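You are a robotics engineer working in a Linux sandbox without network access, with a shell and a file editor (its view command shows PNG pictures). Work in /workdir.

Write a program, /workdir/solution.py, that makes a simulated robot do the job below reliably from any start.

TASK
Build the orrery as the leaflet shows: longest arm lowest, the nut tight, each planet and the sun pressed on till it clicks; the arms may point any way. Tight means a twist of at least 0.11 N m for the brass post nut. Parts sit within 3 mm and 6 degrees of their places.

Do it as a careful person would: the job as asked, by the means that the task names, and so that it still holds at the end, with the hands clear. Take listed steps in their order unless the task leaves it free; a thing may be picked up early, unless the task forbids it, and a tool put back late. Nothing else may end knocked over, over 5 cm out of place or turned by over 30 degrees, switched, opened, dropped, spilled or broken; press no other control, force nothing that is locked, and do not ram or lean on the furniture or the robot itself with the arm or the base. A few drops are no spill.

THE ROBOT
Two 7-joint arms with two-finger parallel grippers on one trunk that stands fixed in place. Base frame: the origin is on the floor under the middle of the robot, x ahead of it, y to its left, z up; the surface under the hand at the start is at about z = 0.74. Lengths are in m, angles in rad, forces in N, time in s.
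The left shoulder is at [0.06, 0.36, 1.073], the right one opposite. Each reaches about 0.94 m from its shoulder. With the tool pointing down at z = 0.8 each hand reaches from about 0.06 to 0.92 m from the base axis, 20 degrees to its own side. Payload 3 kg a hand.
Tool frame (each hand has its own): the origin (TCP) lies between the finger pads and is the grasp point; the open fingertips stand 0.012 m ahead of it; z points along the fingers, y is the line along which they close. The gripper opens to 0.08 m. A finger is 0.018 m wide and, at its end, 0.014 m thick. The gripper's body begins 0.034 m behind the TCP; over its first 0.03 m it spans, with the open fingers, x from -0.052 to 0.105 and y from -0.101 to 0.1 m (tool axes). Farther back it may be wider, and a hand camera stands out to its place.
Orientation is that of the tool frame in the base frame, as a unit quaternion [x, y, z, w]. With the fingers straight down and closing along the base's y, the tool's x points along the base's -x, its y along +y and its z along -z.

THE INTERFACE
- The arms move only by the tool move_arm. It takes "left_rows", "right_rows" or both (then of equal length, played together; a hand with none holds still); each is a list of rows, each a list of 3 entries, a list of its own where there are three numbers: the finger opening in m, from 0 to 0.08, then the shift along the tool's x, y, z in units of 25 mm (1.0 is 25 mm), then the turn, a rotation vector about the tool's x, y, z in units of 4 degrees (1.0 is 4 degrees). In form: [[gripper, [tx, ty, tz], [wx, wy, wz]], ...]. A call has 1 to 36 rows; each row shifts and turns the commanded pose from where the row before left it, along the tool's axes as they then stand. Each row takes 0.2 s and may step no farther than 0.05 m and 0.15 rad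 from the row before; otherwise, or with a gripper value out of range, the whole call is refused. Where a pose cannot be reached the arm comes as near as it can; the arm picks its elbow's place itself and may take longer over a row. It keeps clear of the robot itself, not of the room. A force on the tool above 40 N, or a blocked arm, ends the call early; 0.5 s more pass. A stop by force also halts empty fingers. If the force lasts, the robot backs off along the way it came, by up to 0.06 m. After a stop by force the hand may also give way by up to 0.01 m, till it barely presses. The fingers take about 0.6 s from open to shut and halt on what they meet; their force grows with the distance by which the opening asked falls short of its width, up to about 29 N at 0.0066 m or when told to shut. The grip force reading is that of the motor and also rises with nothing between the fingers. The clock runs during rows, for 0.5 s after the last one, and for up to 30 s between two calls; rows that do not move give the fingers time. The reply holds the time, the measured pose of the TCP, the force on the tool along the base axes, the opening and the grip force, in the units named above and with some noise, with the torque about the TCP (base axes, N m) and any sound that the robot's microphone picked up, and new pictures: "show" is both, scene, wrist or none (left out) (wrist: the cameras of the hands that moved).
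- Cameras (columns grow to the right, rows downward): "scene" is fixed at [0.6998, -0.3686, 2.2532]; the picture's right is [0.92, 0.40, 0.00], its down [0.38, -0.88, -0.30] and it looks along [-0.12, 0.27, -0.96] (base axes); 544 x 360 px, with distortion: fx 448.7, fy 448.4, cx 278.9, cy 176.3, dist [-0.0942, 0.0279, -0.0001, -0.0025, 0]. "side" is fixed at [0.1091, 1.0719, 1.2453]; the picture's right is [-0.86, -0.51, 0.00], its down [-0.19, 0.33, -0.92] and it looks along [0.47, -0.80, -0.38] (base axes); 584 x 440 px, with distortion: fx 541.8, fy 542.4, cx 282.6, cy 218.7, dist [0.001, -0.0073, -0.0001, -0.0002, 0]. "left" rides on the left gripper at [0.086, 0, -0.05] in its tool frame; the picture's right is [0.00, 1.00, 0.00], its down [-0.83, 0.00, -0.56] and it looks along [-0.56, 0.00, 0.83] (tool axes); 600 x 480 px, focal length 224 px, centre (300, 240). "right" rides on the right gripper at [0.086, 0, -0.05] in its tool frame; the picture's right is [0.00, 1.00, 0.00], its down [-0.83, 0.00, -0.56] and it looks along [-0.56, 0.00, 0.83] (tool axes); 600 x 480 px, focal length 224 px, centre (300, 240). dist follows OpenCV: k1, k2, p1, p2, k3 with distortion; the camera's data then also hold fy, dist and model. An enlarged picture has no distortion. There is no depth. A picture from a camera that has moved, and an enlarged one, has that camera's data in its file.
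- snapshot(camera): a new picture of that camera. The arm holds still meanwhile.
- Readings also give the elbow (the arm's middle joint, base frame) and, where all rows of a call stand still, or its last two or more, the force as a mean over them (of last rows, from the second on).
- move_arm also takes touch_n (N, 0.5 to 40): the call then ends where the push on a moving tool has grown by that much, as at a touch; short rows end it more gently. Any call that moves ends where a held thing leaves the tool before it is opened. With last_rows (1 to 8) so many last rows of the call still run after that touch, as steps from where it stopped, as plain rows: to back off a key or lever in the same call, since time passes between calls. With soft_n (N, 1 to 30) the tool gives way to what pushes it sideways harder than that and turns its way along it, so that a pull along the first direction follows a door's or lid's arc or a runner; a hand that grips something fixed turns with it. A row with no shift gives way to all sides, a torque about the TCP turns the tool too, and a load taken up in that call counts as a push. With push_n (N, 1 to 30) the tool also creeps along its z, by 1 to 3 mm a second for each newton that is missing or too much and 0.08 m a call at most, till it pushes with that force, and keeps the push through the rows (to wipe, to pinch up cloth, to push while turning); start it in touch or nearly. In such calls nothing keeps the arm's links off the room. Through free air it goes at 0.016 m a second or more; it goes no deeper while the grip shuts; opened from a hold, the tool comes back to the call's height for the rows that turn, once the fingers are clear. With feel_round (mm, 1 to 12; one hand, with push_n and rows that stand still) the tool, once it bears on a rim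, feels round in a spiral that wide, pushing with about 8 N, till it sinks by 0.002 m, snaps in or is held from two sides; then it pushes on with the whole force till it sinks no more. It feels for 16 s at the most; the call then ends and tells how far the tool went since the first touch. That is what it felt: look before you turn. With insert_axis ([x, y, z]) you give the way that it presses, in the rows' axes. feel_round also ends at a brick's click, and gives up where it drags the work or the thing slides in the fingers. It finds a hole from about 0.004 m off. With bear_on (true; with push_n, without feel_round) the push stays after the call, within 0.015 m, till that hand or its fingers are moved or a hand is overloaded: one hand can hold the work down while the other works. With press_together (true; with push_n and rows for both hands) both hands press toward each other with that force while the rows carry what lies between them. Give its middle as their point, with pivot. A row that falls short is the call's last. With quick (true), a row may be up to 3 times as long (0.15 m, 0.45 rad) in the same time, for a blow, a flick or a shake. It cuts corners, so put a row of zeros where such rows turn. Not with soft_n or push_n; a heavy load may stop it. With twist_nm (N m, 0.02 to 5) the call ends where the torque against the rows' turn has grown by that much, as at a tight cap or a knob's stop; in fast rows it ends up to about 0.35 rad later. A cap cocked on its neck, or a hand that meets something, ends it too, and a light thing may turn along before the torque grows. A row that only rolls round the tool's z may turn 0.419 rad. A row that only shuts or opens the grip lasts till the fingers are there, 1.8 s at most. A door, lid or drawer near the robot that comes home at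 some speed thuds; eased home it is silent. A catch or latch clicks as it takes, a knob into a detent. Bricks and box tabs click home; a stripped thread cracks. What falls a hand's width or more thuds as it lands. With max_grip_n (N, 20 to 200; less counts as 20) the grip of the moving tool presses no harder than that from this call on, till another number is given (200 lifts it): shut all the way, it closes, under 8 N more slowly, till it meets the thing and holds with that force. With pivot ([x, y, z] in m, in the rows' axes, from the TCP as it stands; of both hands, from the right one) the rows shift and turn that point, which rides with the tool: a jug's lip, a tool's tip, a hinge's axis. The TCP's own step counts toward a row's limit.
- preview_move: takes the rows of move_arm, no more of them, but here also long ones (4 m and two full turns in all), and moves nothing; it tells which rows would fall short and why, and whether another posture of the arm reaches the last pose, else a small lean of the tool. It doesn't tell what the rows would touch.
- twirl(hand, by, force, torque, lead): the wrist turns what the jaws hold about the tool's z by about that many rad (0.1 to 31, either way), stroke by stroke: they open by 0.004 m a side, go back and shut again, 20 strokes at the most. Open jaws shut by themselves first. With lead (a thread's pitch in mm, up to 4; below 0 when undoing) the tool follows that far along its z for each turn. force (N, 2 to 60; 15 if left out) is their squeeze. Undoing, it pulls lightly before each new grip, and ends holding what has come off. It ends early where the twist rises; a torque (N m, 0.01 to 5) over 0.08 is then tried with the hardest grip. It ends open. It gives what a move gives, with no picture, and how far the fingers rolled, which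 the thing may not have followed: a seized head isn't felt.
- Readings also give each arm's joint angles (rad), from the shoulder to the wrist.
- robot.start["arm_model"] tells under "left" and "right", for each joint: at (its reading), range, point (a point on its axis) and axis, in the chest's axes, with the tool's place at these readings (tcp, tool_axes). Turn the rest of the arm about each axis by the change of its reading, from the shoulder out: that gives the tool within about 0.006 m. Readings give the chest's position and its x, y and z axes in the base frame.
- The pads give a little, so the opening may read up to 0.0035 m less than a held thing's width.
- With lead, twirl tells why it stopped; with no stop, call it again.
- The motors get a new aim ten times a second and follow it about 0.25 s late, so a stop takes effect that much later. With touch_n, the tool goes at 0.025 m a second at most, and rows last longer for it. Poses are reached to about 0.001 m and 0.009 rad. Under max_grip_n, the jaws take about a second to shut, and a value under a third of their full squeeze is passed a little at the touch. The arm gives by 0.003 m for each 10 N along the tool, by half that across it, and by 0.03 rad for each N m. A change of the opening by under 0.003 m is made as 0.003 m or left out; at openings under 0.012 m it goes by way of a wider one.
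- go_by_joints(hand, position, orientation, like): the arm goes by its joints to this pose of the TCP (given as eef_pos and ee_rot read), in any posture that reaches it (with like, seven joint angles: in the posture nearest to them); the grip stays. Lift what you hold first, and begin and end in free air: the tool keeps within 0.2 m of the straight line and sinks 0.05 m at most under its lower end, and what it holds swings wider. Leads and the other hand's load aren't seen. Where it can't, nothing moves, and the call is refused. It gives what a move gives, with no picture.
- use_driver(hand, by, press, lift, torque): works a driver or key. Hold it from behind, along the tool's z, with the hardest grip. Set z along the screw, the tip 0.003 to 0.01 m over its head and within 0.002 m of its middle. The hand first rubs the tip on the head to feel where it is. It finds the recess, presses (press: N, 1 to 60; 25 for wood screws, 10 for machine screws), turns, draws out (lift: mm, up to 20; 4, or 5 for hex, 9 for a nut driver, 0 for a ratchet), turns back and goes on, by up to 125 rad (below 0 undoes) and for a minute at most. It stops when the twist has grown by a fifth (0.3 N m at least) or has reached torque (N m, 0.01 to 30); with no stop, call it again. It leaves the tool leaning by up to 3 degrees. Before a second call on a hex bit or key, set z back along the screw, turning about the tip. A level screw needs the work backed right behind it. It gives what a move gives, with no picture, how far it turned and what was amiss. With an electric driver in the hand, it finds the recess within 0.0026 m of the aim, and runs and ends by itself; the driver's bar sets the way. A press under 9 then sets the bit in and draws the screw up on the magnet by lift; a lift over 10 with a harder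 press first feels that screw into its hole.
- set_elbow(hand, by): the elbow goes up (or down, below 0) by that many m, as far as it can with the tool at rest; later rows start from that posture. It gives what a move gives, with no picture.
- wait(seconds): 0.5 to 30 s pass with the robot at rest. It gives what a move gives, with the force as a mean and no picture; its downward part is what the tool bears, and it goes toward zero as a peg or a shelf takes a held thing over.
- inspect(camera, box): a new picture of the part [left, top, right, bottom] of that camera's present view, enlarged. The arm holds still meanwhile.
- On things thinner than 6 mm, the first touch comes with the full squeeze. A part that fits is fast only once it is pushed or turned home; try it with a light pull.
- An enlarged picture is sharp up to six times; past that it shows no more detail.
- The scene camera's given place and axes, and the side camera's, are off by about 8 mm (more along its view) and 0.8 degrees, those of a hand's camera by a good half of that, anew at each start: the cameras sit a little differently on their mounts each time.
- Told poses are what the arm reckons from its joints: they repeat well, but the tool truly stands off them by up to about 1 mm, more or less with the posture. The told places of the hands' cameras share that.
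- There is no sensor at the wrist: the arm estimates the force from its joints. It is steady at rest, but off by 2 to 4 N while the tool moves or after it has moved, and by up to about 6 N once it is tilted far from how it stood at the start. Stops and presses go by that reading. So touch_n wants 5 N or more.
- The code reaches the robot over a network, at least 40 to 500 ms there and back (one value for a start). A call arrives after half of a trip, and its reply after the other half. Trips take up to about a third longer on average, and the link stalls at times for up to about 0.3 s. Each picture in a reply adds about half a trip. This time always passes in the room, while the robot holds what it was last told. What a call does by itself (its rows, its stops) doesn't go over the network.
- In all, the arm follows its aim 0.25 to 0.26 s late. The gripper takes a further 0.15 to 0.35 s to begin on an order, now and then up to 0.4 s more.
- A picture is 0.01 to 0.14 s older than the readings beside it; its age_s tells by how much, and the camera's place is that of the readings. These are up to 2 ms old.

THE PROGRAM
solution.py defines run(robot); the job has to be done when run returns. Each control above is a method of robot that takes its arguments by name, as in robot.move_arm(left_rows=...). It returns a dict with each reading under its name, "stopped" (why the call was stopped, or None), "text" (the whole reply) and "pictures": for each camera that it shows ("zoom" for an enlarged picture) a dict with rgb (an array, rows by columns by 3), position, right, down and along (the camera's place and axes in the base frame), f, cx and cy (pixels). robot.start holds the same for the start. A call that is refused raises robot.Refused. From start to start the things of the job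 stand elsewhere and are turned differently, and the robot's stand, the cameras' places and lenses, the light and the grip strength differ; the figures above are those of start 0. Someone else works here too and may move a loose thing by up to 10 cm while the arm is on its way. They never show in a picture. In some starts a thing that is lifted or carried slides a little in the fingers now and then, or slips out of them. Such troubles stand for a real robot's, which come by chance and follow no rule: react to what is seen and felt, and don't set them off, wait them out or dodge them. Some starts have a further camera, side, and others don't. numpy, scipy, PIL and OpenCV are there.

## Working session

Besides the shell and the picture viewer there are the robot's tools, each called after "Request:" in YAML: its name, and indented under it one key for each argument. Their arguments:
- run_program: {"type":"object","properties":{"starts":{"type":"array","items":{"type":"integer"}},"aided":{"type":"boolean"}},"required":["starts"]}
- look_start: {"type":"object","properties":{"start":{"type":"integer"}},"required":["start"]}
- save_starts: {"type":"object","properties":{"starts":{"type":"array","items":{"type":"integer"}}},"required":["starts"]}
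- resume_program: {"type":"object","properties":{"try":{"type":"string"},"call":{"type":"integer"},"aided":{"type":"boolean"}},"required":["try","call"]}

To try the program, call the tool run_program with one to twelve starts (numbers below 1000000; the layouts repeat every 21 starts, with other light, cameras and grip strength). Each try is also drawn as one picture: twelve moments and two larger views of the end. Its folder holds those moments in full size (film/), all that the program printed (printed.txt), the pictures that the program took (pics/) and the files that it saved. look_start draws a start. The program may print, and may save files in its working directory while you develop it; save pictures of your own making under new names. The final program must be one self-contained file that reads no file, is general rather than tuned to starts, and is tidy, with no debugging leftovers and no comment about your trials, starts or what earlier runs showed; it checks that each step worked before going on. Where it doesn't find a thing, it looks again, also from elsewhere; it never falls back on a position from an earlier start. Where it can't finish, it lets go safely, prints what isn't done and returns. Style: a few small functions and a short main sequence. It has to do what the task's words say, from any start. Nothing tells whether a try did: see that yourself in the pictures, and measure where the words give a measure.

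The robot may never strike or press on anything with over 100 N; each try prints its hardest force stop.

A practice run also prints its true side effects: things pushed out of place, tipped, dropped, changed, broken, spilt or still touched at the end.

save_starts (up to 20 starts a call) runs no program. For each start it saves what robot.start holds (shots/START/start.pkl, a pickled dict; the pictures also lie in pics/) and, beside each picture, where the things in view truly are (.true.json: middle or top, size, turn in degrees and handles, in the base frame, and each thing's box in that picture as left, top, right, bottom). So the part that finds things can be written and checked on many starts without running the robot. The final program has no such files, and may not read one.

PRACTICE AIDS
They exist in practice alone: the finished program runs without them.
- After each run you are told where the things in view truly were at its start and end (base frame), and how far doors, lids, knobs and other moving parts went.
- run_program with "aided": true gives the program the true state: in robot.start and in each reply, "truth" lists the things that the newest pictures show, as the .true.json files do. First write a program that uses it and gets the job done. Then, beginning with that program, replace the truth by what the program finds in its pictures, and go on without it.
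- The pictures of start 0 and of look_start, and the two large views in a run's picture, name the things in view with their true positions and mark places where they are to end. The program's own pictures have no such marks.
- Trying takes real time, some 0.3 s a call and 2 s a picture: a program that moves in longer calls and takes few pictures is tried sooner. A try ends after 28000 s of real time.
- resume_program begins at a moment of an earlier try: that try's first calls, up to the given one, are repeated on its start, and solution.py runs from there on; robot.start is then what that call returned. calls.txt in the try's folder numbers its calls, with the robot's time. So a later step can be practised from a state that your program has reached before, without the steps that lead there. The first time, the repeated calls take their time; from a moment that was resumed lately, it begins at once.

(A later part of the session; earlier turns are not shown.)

```bash
cd /workdir; cat /tmp/s1.txt /tmp/s2.txt; ls /tmp/bash_jobs.1000/3be0b1457fd2; wc -l src/*.py
```

```text
56_20 marA 0.57!897 | jup 0.70 | mer 0.63? 103s
56_10  111s
56_11 mer 0.70? 81s
56_14 jup 0.65 | ear 0.67 | mer 0.72? 79s
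56_15 nut 0.64? | ven 0.68? 120s
56_17 jup 0.72 | ear 0.62 | mer 0.65? 109s
56_18  104s
56_42 ear 0.71 | mer 0.64? 76s
56_45 jup 0.68 | ura 0.76!10 78s
56_49 jup 0.69 129s
pid
stderr
stdout
waiter
   162 src/10_geometry.py
   206 src/15_things.py
   132 src/20_view.py
   291 src/30_hand.py
    63 src/40_calib.py
   263 src/45_finding.py
   263 src/50_world.py
   248 src/60_planning.py
   336 src/70_steps.py
    78 src/90_main.py
  2042 total
```

```bash
cd /workdir; cat src/45_finding.py
```

```text
# ---------------------------------------------------------------- finding things in pictures

class Evidence:
    """What some pictures show of a thing's colours, where no known thing covers them."""

    def __init__(self, thing, views, known=()):
        self.views, self.masks = views, [view.uncovered([*view.blinds, *known]) for view in views]
        self.probes = [(*solid.probes(), solid.colour) for solid in thing.solids if solid.colour]
        self.maps = [[[soften(like, blur * view.scale) for _, blur in spots]
                      for view, mask in zip(views, self.masks) for like in [mask * view.likeness(colours)]]
                     for spots, _, colours in self.probes]

    def score(self, poses, count=None):
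        """How well the colours of the thing's solids, or of its first ones, show at each pose.

        As glare can wash a colour out, a picture that shows it counts more than one that does not."""
        scores = []
        for (spots, _, _), maps in zip(self.probes[:count], self.maps):
            inner, outer = (carried(poses, points) for points, _ in spots)
            shown, seen = 0, 0.25
            for view, mask, (here, around) in zip(self.views, self.masks, maps):
                pixels = view.pixel(inner)
                stands_out = sample(here, pixels) - sample(around, view.pixel(outer))
                weight = sample(mask, pixels) * (1 + 3 * np.maximum(stands_out, 0))
                shown, seen = shown + weight * stands_out, seen + weight
            scores.append(np.sqrt(np.maximum((shown / seen).mean(1) + 0.02, 0)))
        return np.average(scores, 0, [weight for _, weight, _ in self.probes[:count]])

    def climb(self, poses, about, shift, twist):
        """Shakes each pose about a point of the thing, ever less, and keeps the best; gives them best first."""
        random = np.random.default_rng(0)
        for size in (1, 1, 0.6, 0.6, 0.35, 0.35, 0.2, 0.1):
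            x = random.normal(size=(len(poses), 150, 6)) * np.repeat([shift, np.radians(twist)], 3) * size
            x[:, 0], x[:, 1:75, :3] = 0, 0
            trials = nudged(poses[:, None], x * random.integers(0, 2, x.shape), about)
            scores = self.score(trials.reshape(-1, 4, 4)).reshape(len(poses), -1)
            poses = trials[np.arange(len(poses)), scores.argmax(1)]
        return poses[np.argsort(-scores.max(1))]


@dataclass
class Patch:
    """The piece of a thing within the span round a point of it; the spread, in mm and degrees, tells how sure its pose is."""
    thing: Thing
    about: np.ndarray
    span: float = 1.0
    spread: tuple = (3, 3, 3, 5, 5, 5)

    def outline(self, view, others):
        """Its edges in the thing's frame, with weights for what shows of them."""
        T, curves = self.thing.pose, []
        for curve in (c for solid in self.thing.solids for c in solid.edges(carried(inv(T), view.eye))):
            pixels = view.pixel(carried(T, curve))
            weight = np.minimum(norm(np.gradient(pixels, axis=0), axis=1) / 3, 1) * view.inside(pixels)
            curves.append((curve, weight * (norm(curve - self.about, axis=1) < self.span)))
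        points, weights = (np.concatenate(column) for column in zip(*curves))
        some = np.flatnonzero(weights)
        if len(some):
            weights[some] *= in_sight(view.eye, carried(T, points[some]), [self.thing, *view.blinds, *others])
        parts = np.split(weights, np.cumsum([len(curve) for curve, _ in curves])[:-1])
        return [(curve, weight) for (curve, _), weight in zip(curves, parts) if weight.any()]


def best_shift(patch, views, others):
    """The patch's pose after the shift that brings most of its outline onto edges, be they faint or strong; and how much."""
    T, steps = patch.thing.pose, np.linspace(-2, 2, 21)
    units = np.column_stack(grid(steps, steps, steps))
    shifts, middle = units * patch.spread[:3] / 1000 @ axes(T).T, carried(T, patch.about)
    scores = -0.01 * (units ** 2).sum(1)
    for view in views:
        moves, curves = view.pixel(middle + shifts) - view.pixel(middle), patch.outline(view, others)
        reach, table = int(abs(moves).max()) + 2, 0
        if not curves or reach > 100:
            continue
        moved = np.column_stack(grid(*[np.arange(-reach, reach + 1)] * 2))[:, ::-1]
        for curve, weight in curves:
            _, across, offsets, strength = edge_profiles(view, carried(T, curve), 1.5 * reach)
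            index = np.round(2 * (moved @ across.T - offsets[0])).astype(int)
            table += np.tanh(strength)[np.arange(len(curve)), index] @ weight / (20 + sum(w.sum() for _, w in curves))
        table = table.reshape(2 * reach + 1, -1).astype(np.float32)
        scores += sample(np.maximum(table, cv2.dilate(table, np.ones((5, 5))) - 0.03), moves + reach)
    return shifted(T, shifts[scores.argmax()]), scores.max()


def locate(patch, views, others, deep=0):
    """The patch's pose after its best shift, tried from that many steps to and fro along the first camera's ray."""
    ray, fits = unit(carried(patch.thing.pose, patch.about) - views[0].eye), []
    for step in range(-deep, deep + 1):
        moved = patch.thing.at(shifted(patch.thing.pose, 0.003 * step * ray))
        T, score = best_shift(replace(patch, thing=moved), views, others)
        fits.append((score - 0.015 * abs(step), T))
    return max(fits, key=lambda fit: fit[0])[1]


def register(patch, views, others, former):
    """Finds the patch in each of two pictures and shifts the second camera till they agree; gives the share that matches.

    It is looked for where both pictures show it best, where it was last seen and at a former pose."""
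    told, fits = views[1].eye, []
    for start in (locate(patch, views, others), patch.thing.pose, former):
        views[1].eye, trial = told, replace(patch, thing=patch.thing.at(start))
        found = [locate(trial, [view], others) for view in views]
        first, second = (carried(T, patch.about) for T in found)
        rays = unit(np.array([first - views[0].eye, told - second]))
        along = np.linalg.solve(rays @ rays.T + np.diag([0.1, 0]), rays @ (second - first))
        trial.thing.pose, views[1].eye = shifted(found[0], along[0] * rays[0]), told + first - second + along @ rays
        (T,), match = refine([trial], views, others, 0.0005, play=0.001)
        fits.append((match - 10 * norm(views[1].eye - told), match, T, views[1].eye))
    _, match, patch.thing.pose, views[1].eye = max(fits, key=lambda fit: fit[0])
    return match


def refine(patches, views, others=(), slack=0.002, play=None):
    """The poses at which the patches' edges, looked for within the slack, fit the pictures; and the share that matches.

    Each later camera may shift a little to agree with the first; given more play for that, it stays shifted."""
    curves = [(k, view, *edge) for k, patch in enumerate(patches) for view in views for edge in patch.outline(view, others)]
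    if not curves:
        return [patch.thing.pose for patch in patches], 0.0
    _, *later = dict.fromkeys(view for _, view, _, _ in curves)

    def poses(x):
        return [nudged(patch.thing.pose, x[6 * k:6 * k + 6], patch.about) for k, patch in enumerate(patches)]

    def shifts(x):
        return dict(zip(later, x[6 * len(patches):].reshape(-1, 3)))

    def model(x):
        T, shift = poses(x), shifts(x)
        return [(view, carried(T[k], curve) - shift.get(view, 0), weight) for k, view, curve, weight in curves]

    units = [np.repeat([0.001, 0 if patch.thing.kind == "sun" else np.radians(1)], 3) for patch in patches]
    spread = np.append(np.multiply(units, [patch.spread for patch in patches]), [play or 0.0004] * 3 * len(later))
    reaches = np.round(np.geomspace(np.clip(slack * max(view.scale for view in views), 4, 24), 2, 4))
    x, match = fit_edges(model, 0 * spread, spread, reaches)
    for view, shift in shifts(x).items():
        view.eye = view.eye + shift * bool(play)
    return poses(x), match


def rests(thing):
    """The ways in which the thing can lie, each with the height of its origin."""
    if thing.kind == "arm":
        leans = spin([0, 88, -88], [1, 0, 0])
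    elif thing.kind == "planet":
        r = thing.solids[0].half[0]
        leans = spin([0, 51, 122] if thing.name == "saturn" else [4 + np.degrees(np.arccos(r / (r + PEG_LENGTH)))], [0, 1, 0])
    else:
        leans = spin([0, 90] if thing.kind == "nut" else [0], [0, 1, 0])
    return [(R, (thing.beads[:, 3] - thing.beads[:, :3] @ R[2]).max()) for R in leans]


def peaks(points, values, count, apart):
    """Where the values are highest, no two nearer than apart."""
    values, found = values.copy(), []
    while len(found) < count and values.max() > -1:
        found.append(values.argmax())
        values[norm((points - points[found[-1]]).reshape(len(points), -1), axis=1) < apart] = -1
    return found


def polish(patch, views, evidence, others, slack=0.002):
    """The patch's pose fitted to the edges, and its mark, up to about 1."""
    for reach in (slack, slack / 2):
        (patch.thing.pose,), match = refine([patch], views, others, reach)
    return patch.thing.pose, 0.5 * match + 0.7 * evidence.score(patch.thing.pose[None])[0]


def best_fit(thing, views, evidence, seeds, about, others):
    """Works groups of seed poses up by colours, then by edges; gives the winner and its mark."""
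    ends = np.array([thing.solids[0].centre, thing.solids[-1].centre])
    seeds = [group[peaks(carried(group, ends) * [[1], [0.3]], evidence.score(group), 12 // len(seeds), 0.012)] for group in seeds]
    twist = 0 if thing.kind == "sun" else 9
    poses = [*evidence.climb(np.concatenate(seeds), about, 0.003, twist)[:5], *[T for group in seeds for T in group[:2]]]
    return max((polish(Patch(thing.at(T), about), views, evidence, others) for T in poses), key=lambda fit: fit[1])


def search(world, thing, views, low, high):
    """The likeliest pose of a thing that lies between two corners, and its mark."""
    known = world.covers(thing) + world.props[2:3]
    evidence, anchor = Evidence(thing, views, known), thing.solids[0].centre
    ground, seeds = np.column_stack(grid(*[np.arange(a, b, 0.004) for a, b in zip(low[:2], high[:2])], [0])), []
    ground[:, 2] = world.floor(ground)
    for R, height in rests(thing):
        spots = ground + (height + R[2] @ anchor) * UP
        values = np.where(thing.allows(spots), evidence.score(pose(spots - R @ anchor, R), 1), -1)
        turns = spin(np.arange(0, 360, 2 if thing.kind == "arm" else 15)) @ R
        seeds.append(pose(spots[peaks(spots, values, 40, 0.014)][:, None] - turns @ anchor, turns).reshape(-1, 4, 4))
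    seeds += [] if thing.pose is None else [thing.pose[None]]
    return best_fit(thing, views, evidence, seeds, anchor, known)


def edge_maps(view, mask):
    """How much of an edge each pixel shows across each of eight directions, the maps one below the other."""
    tone, pixels = cv2.GaussianBlur(view.tone, (0, 0), 0.00025 * view.scale), np.indices(mask.shape)[::-1].transpose(1, 2, 0)
    steps = 0.0005 * view.scale * toward(90 + 22.5 * np.arange(8))[:, :2]
    rises = [norm(sample(tone, pixels + step) - sample(tone, pixels - step), axis=-1) for step in steps]
    return np.vstack([(np.tanh(rise / 2) - 0.4) * mask * view.inside(pixels, 6) for rise in rises]).astype(np.float32)


def peg_scores(planet, ways, shifts, view, others):
    """How well the planet's edges and its peg's brass show in the picture, for each shift and each way of its axis."""
    centre, radius, eye = place(planet.pose), planet.solids[0].half[0], unit(view.eye - place(planet.pose))
    mask = view.uncovered([*view.blinds, *[thing for thing in others if thing.kind in ("arm", "nut")]])
    brass, edges = (soften(view.likeness(BRASS), 0.0009 * view.scale) - 0.35) * mask, edge_maps(view, mask)
    curves = [curve for solid in planet.solids[1:] for curve in solid.edges(toward(0))]
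    points, steps = np.concatenate(curves)[::3], np.concatenate([np.gradient(curve, axis=0) for curve in curves])[::3]
    shown = np.array([in_sight(0.15 * R[:, 2], points, [planet.at(np.eye(4))]) for R in spin(np.arange(0, 181, 5), [0, 1, 0])])
    aside = unit(np.cross(ways, eye))
    poses = pose(centre, np.stack([np.cross(aside, ways), aside, ways], -1))
    pixels = view.pixel(carried(poses, points))
    along = view.pixel(carried(poses, points + steps)) - pixels
    weights = 400 / view.scale * shown[np.round(angle(ways, eye) / 5).astype(int)] * norm(along, axis=-1) * view.inside(pixels)
    pixels[..., 1] += len(mask) * (np.round(heading(along) / 22.5) % 8)
    core = centre - ways[:, None] * (radius + np.append(np.linspace(0.001, PEG_LENGTH - 0.001, 8), PEG_LENGTH + 0.0015))[:, None]
    beside = norm(np.cross(unit(core - view.eye), centre - view.eye), axis=-1) > planet.bounds.half[0] + 0.0005
    core, shares = view.pixel(core), beside * np.append(np.ones(8), -2)
    return np.array([(sample(brass, core + move) * shares).sum(1) + (sample(edges, pixels + move) * weights).sum(1)
                     for move in view.pixel(centre + shifts) - view.pixel(centre)])


def find_peg(planet, views, others, held):
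    """The planet's pose and its mark, after trying its peg all round; a held one first in its own hand's picture."""
    k, evidence, fits = np.arange(4000)[:, None], Evidence(planet, views, others), []
    ways = toward(137.508 * k[:, 0]) * np.sqrt(1 - (k / 2000 - 1) ** 2) + (k / 2000 - 1) * UP
    doubts, steps = np.interp(angle(ways, axis(planet.pose)), [0, 5, 30, 180], [0, 0.05, 0.6, 1]), np.arange(-2, 2.1)
    shifts = grid(steps, np.arange(-6.4, 6.5, 0.8), [0]) if held else grid(steps, steps, steps)
    shifts = np.column_stack(shifts) @ views[0].axes.T / 1000
    scores = sum(peg_scores(planet, ways, shifts, view, others) for view in views[:1 if held else None])
    scores -= doubts + 0.1 * (norm(shifts, axis=1, keepdims=True) / 0.002) ** 2
    best = scores.max(0) - scores.min()
    for k in {*peaks(ways, best, 3, 0.15), *peaks(ways, best, 4, 0.7), doubts.argmin()}:
        turned = swing(axis(planet.pose), ways[k]) @ axes(planet.pose)
        patch = Patch(planet.at(pose(place(planet.pose) + shifts[scores[:, k].argmax()], turned)), np.zeros(3))
        patch.thing.pose = locate(replace(patch, spread=(1, 1, 1)), views, others, 3 * held)
        T, mark = polish(patch, views, evidence, others, 0.001)
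        fits.append((mark + 0.02 * best[k], T, mark))
    return max(fits, key=lambda fit: fit[0])[1:]


def find_hole(sun, view):
    """The sun's pose if the picture shows its hole, the one sharp rim on its smooth face; else None."""
    (T,), _ = refine([Patch(sun, np.zeros(3))], [view], slack=0.005)
    across = np.column_stack(grid(*[np.arange(-64, 65)] * 2, [0]))
    poses = pose(place(T), swing(-UP, unit(view.eye - place(T))) @ turn(np.radians(across[norm(across, axis=1) < 64])))
    light = view.tone.sum(-1)
    sharp = np.tanh(norm(np.gradient(soften(light, 0.0003 * view.scale)), axis=0) * view.scale / 8000)
    rim, around = (sample(sharp, view.pixel(carried(poses, circle(-SUN_FLAT * UP, UP, r)))).mean(1) for r in (0.0031, 0.006))
    return poses[(rim - 0.3 * around).argmax()] if (rim - around).max() > 0.3 else None


def search_prop(thing, views, low, high):
    """The pose of a wide thing that stands about square to the table's edge between two corners, if it shows."""
    evidence = Evidence(thing, views)
    x, y, turned = grid(*[np.arange(a, b, 0.01) for a, b in zip(low, high)], np.arange(-12, 13, 3))
    poses = pose(np.column_stack([x, y, TABLE_Z + 0 * x]), spin(turned))
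    for _ in range(2):
        scores = evidence.score(poses)
        x, y, turned = grid(*[np.arange(-0.006, 0.0061, 0.001)] * 2, np.arange(-2, 2.1, 0.5))
        best, poses = poses[scores.argmax()], poses[scores.argmax()] @ pose(np.column_stack([x, y, 0 * x]), spin(turned))
    return best if scores.max() > 0.27 else None
```

```bash
cd /workdir; cat src/50_world.py; cat tools/stock.py
```

```text
# ---------------------------------------------------------------- what is where

@dataclass
class Joint:
    """What a part goes onto, its seat in that thing's frame, its own leading point and how deep that goes."""
    base: Thing
    seat: np.ndarray
    tip: np.ndarray
    depth: float


class World:
    """The hands, and what is known of the room and the parts; until it is seen, the hands keep well off."""

    def __init__(self, robot):
        self.robot, self.parts, self.props = robot, make_parts(), make_props()
        self.hands = self.left, self.right = Hand(robot, "left", self), Hand(robot, "right", self)
        self.left.other, self.right.other = self.right, self.left
        self.stand, self.corner, self.anchor, self.skew = self.parts["stand"], None, None, np.zeros(3)
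        self.room = make_room(0.28, min(-0.5, place(self.right.pose)[1] - 0.105))
        self.unseen = [Thing("unseen", "unseen", [block([0.2, -1, 0], [2, 2, 0.90])], np.eye(4))]
        self.random, self.setbacks, self.told = np.random.default_rng(0), 0, ""

    def things(self):
        return [t for t in [self.room, *self.unseen, *self.props, *self.parts.values()] if t.pose is not None]

    def covers(self, *shown):
        """The other parts, which may hide these in a picture; of the stand, only its post."""
        post = Thing("post", "stand", self.stand.solids[1:], self.stand.pose)
        parts = [part for part in self.parts.values() if part.pose is not None and part not in shown]
        return [post if part is self.stand else part for part in parts]

    def floor(self, points):
        """The height of the table, a tray or the dial under these points."""
        heights, low = np.full(points.shape[:-1], TABLE_Z), points * [1, 1, 0] + (TABLE_Z + 0.004) * UP
        for thing in (t for t in self.things() if t.kind in ("tray", "stand")):
            heights[thing.solids[0].gap(carried(inv(thing.pose), low)) < 0] = TABLE_Z + 2 * thing.solids[0].half[2]
        return heights

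    def note(self, trouble):
        print(f"Trying again: {trouble}.")
        self.setbacks += 1

    def jitter(self, count):
        """Chance costs that make a step's repeat differ from the attempt that failed."""
        return 0.6 * min(self.setbacks, 4) * self.random.random(count)

    def nearest_hands(self, point):
        return sorted(self.hands, key=lambda hand: norm(point - hand.linkage.points[0]))

    def joint(self, part):
        name = part.name.split()[0]
        if part.kind == "arm":
            height = COLLAR_HEIGHT + HUB_HEIGHT * list(PLANETS).index(name)
            return Joint(self.stand, pose(height * UP, spin(PLANETS[name][-1])), np.zeros(3), POST_HEIGHT - height)
        if part.kind == "planet":
            arm, tip = self.parts[name + " arm"], -(part.solids[0].half[0] + PEG_LENGTH) * UP
            return Joint(arm, pose(socket_top(arm) - tip - PIN_LENGTH * UP), tip, PIN_LENGTH)
        if part.kind == "nut":
            return Joint(self.stand, pose(SHOULDER_HEIGHT * UP), np.zeros(3), POST_HEIGHT - SHOULDER_HEIGHT)
        if part.kind == "sun":
            return Joint(self.parts["nut"], pose((NUT_HEIGHT + SUN_FLAT) * UP), -SUN_FLAT * UP, NUT_PIN_HEIGHT - NUT_HEIGHT)
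        return Joint(self.parts["saturn"], pose(0.001 * UP), np.zeros(3), 0.01)

    def seat(self, part):
        """The pose that a part has in the finished orrery, but for a turn about its own axis."""
        joint = self.joint(part)
        return joint.base.pose @ joint.seat

    def mouth(self, part):
        """The point at which a part first meets what it goes onto."""
        joint = self.joint(part)
        return carried(self.seat(part), joint.tip + joint.depth * UP)

    def planned(self, part):
        """The pose that a part is to have, once all below it is on."""
        return part.pose if part.fitted or part is self.stand else self.planned(self.joint(part).base) @ self.joint(part).seat

    def ghosts(self, before=None):
        """The parts that are still to go on, up to a given one, in their places; the arms give or take a few degrees."""
        parts = [self.parts[name] for name in ORDER[:ORDER.index(before.name) if before else None]]
        return [part.at(self.planned(part) @ pose(np.zeros(3), spin(turned))) for part in parts if not part.fitted
                for turned in ((-4, 4) if part.kind == "arm" else (0,))]


def socket_top(arm):
    return arm.solids[-1].centre + SOCKET_HEIGHT / 2 * UP


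def find_border(views, first, second, inward):
    """Of the lines on the table between these points, the one with the greatest rise in lightness inward."""
    lines, score = np.linspace(first, second, 60, axis=1), 0
    for view in views:
        inner, outer = view.pixel(lines + inward), view.pixel(lines - inward)
        rise = (sample(view.tone, inner) - sample(view.tone, outer)).sum(-1)
        score += np.median(rise * view.inside(inner) * view.inside(outer), axis=1)
    return lines[cv2.blur(score[:, None], (1, 5)).argmax(), 0]


def measure_room(world, views):
    """Finds the table's front edge and the wall beside it."""
    steps = np.arange(0, 0.4, 0.002)[:, None]
    starts = [0.2, -0.4, TABLE_Z] + steps * [1, 0, 0]
    front = find_border(views, starts, starts + [0, 0.8, 0], np.array([0.005, 0, 0]))[0]
    starts = [front + 0.03, -0.8, TABLE_Z] + steps * [0, 1, 0]
    wall = find_border(views[1:], starts, starts + [0.45, 0, 0], np.array([0, -0.008, 0]))[1] + 0.012
    world.corner, world.room = np.array([front, wall, TABLE_Z]), make_room(front, wall)


def find_cast(world, view):
    """Takes the camera's colour cast from the bare table."""
    pixels = view.pixel(world.corner + np.column_stack(grid(np.arange(0.02, 0.35, 0.01), np.arange(0.05, 1.2, 0.01), [0])))
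    shades = sample(view.shades, pixels[view.inside(pixels)])[:, :2]
    view.hand.cast = np.median(shades[norm(shades - [-0.06, 0.03], axis=1) < 0.15], 0)


def look_at(world, point, span, elevation=90, distance=0.41, **wishes):
    """A picture of the point, by the nearer hand if it is free and can take it, else by the other."""
    for hand in world.nearest_hands(point):
        if not hand.held:
            with suppress(NoWay):
                if norm(place(hand.other.pose)[:2] - point[:2]) < 0.3:
                    hand.other.park()
                hand.face(point, elevation, distance, **wishes)
                return hand.look(point, span)
    raise NoWay(f"no camera gets a view of {np.round(point, 3)}")


def survey(world, span):
    """Pictures from above that cover the table's working part."""
    views, across = [], np.arange(1.16, 0.1, -0.45 * span)
    for k, y in enumerate(across):
        for x in np.arange(0.28 * span, 0.56, 0.66 * span)[::(-1) ** k]:
            with suppress(NoWay):
                views.append(look_at(world, world.corner + [x, y, 0], span))
    return views


def find_props(world, views):
    """Finds the trays, the leaflet and the cloth, each in its part of the table."""
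    ranges = [([0.1, 0.8], [0.35, 1.2]), ([0.1, 0.15], [0.35, 0.55]), ([0.25, 0.45], [0.55, 0.9]), ([0.05, 1.2], [0.4, 1.55])]
    for thing, (low, high) in zip(world.props, ranges):
        thing.pose = search_prop(thing, views, world.corner[:2] + low, world.corner[:2] + high)
    if any(thing.pose is None for thing in world.props[:3]):
        raise Failed("the trays and the leaflet are not all in view")


def find_stand(world, views):
    """Finds the stand near the point that one of the pictures was taken of; tells whether it is there."""
    found = [(*find_dial(view, view.point * [1, 1, 0] + (TABLE_Z + DIAL_HEIGHT) * UP, 0.16), view) for view in views]
    dial, match, view = max(found, key=lambda each: each[1])
    if match > 0.5:
        world.stand.pose = pose(view.on_level(view.pixel(dial), TABLE_Z + DIAL_HEIGHT) - DIAL_HEIGHT * UP)
    return match > 0.5


def find_parts(world, views, parts):
    """Looks for these parts all over the table, the large ones first."""
    for part in sorted(parts, key=lambda p: -norm(p.bounds.half) if p.kind != "nut" else -0.026):
        T, mark = search(world, part, views, world.corner + [-0.03, 0.01, 0], world.corner + [0.68, 1.35, 0])
        part.pose = T if mark > LIKELY else None


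def take_stock(world):
    """Measures the room, sets the cameras right and finds all that lies on the table."""
    for hand in world.hands:
        hand.travel(hand.home)
    first = [hand.look(place(hand.pose), 1.0) for hand in world.hands]
    measure_room(world, first)
    world.unseen.append(Thing("unseen", "unseen", [block([world.corner[0] + 0.43, -1, 0], [2, 2, 1.02])], np.eye(4)))
    for view in first:
        find_cast(world, view)
    views = survey(world, 0.44 - 0.06 * world.setbacks)
    find_props(world, views)
    if not find_stand(world, views):
        raise Failed("the stand is not in view")
    for hand in world.hands:
        calibrate(hand, world.stand)
    for view in first + views:
        view.remount(view.hand.mount)
    measure_room(world, first)
    find_props(world, views)
    world.unseen = []
    find_parts(world, views, [part for part in world.parts.values() if part is not world.stand])


def two_looks(world, point, span, *elevations):
    """Close pictures of a point from two sides, or from one where there is no second."""
    views = [look_at(world, point, span, elevations[0], 0.17 + 0.4 * span)]
    with suppress(NoWay):
        views.append(look_at(world, point, span, elevations[1], 0.17 + 0.4 * span, unlike=views[0].eye))
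    return views


def look_closely(world, part):
    """Measures a loose part, and takes the wall to be no nearer than that; tells whether it is about where it was."""
    views = two_looks(world, carried(part.pose, part.bounds.centre), 2 * norm(part.bounds.half) + 0.06, 45, 60)
    anchor = carried(part.pose, part.solids[0].centre)
    T, mark = search(world, part, views, anchor - 0.022, anchor + 0.022)
    if part.kind == "planet" and mark > LIKELY:
        T, mark = find_peg(part.at(T), views, world.covers(part), held=False)
    if mark > SURE:
        part.pose = pose(place(T), axes(part.pose)) if part.kind == "sun" else T
        world.room = make_room(world.corner[0], min(world.corner[1], (beads_at(T, part.beads) @ [0, 1, 0, -1]).min()))
    return mark > SURE


def find(world, part):
    """Finds a loose part: where it was last, round about there, then all over the table, ever more finely."""
    last = None if part.pose is None else place(part.pose)
    if last is not None and look_closely(world, part):
        return
    for span in (None, 0.44, 0.26)[last is None:]:
        part.pose, part.shunned = None, []
        if span:
            views = survey(world, span)
        else:
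            spot = np.append(last[:2], TABLE_Z)
            views = [look_at(world, spot, 0.5)]
            views.append(look_at(world, spot, 0.5, 60, unlike=views[0].eye))
        for _ in range(3):
            find_parts(world, views, [part])
            if part.pose is None:
                break
            if look_closely(world, part):
                return
            part.shunned.append(carried(part.pose, part.solids[0].centre))
    part.pose, part.shunned = None, []
    raise Missing(f"the {part.name} is nowhere to be seen")


def measure_arm(world, arm, views, most):
    """Measures how an arm on the post points and droops; it may have swivelled by at most so many degrees."""
    planet, turns, fits = world.parts[arm.name.split()[0]], np.arange(-most, most, 0.5), []
    on_top = [replace(planet.solids[0], centre=place(world.joint(planet).seat))] if planet.clicked or planet.fitted else []
    whole, seeds = Thing(arm.name, "arm", arm.solids + on_top), pose(place(world.seat(arm)), spin(turns) @ axes(arm.pose))
    evidence, others = Evidence(whole, views), world.covers(arm, planet)
    scores = evidence.score(seeds)
    for k in {scores.argmax(), (scores - abs(turns) / 80).argmax()}:
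        T, mark = polish(Patch(whole.at(seeds[k]), np.zeros(3), spread=(0.3, 0.3, 0.3, 0.7, 1, 2)), views, evidence, others, 0.005)
        fits.append((mark - 0.1 * min(abs(turns[k]) / 20, 1), T))
    mark, arm.pose = max(fits, key=lambda fit: fit[0])


def review(world):
    """Measures from above where the stand is now and how the arms on it point; till then the hands keep well over it."""
    world.unseen = [Thing("unseen", "unseen", [drum(-1, 0.17, 0.33)], world.stand.pose)]
    try:
        for elevation in (90, 70, 60):
            view = look_at(world, carried(world.stand.pose, 0.1 * UP), 0.54, elevation, 0.3)
            if find_stand(world, [view]):
                break
        else:
            raise Missing("the stand is nowhere to be seen")
    finally:
        world.unseen = []
    for part in (world.parts[name] for name in ORDER if world.parts[name].fitted):
        if part.kind == "arm":
            measure_arm(world, part, [view], 180)
        else:
            part.pose = world.seat(part)


"""stock.py RUN... : replays the far search on a run's survey; errors against shots/ truth"""
from rp import *
import time,core,glob,json
def survey_of(run):
    R=Replay(run); L=R.d['looks']; ks=[k for k in sorted(L) if 2<k<16 and abs(L[k]['point'][2]-TABLE_Z)<1e-6]
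    first=min(k for k in L if L[k]['state']['parts']['neptune arm'][0] is not None or L[k]['state']['parts']['sun'][0] is not None)
    w=R.world(first); V=[R.view(w,k) for k in ks]
    for p in w.parts.values():
        if p is not w.stand: p.pose=None
    w.truth={}
    for f in glob.glob('/workdir/shots/%d/pics/*.true.json'%(int(run.split('_')[1])%21)):
        j=json.load(open(f))
        for t in (j if isinstance(j,list) else j.get('things',j.get('truth'))): w.truth[t['name']]=t
    return R,w,V
def far(w,part,V): return search(w,part,V,w.corner+[-0.03,0.01,0],w.corner+[0.68,1.35,0])
def off(w,q):
    key=q.name.split()[0]+(' arm' if q.kind=='arm' else ' ball' if q.kind=='planet' else '')
    t=[t for n,t in w.truth.items() if n.endswith(key) or key=='ring' and n.endswith('ring')]
    return 1000*norm(carried(q.pose,q.bounds.centre)-t[0].get('centre',t[0].get('middle'))) if t else -1
if __name__=='__main__':
  for run in sys.argv[1:]:
    R,w,V=survey_of(run); t=time.time(); out=[]
    for part in sorted([p for p in w.parts.values() if p is not w.stand],key=lambda p:-norm(p.bounds.half) if p.kind!='nut' else -0.026):
        T,mark=far(w,part,V); e=off(w,part.at(T)); part.pose=T if mark>LIKELY and e<15 else None
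        if mark<0.72 or e>8: out.append(f"{part.name[:3]}{'A'*(part.kind=='arm')} {mark:.2f}"+(f"!{e:.0f}" if e>8 else '?' if e<0 else ''))
    print(run,' | '.join(out),f'{time.time()-t:.0f}s',flush=True)
```

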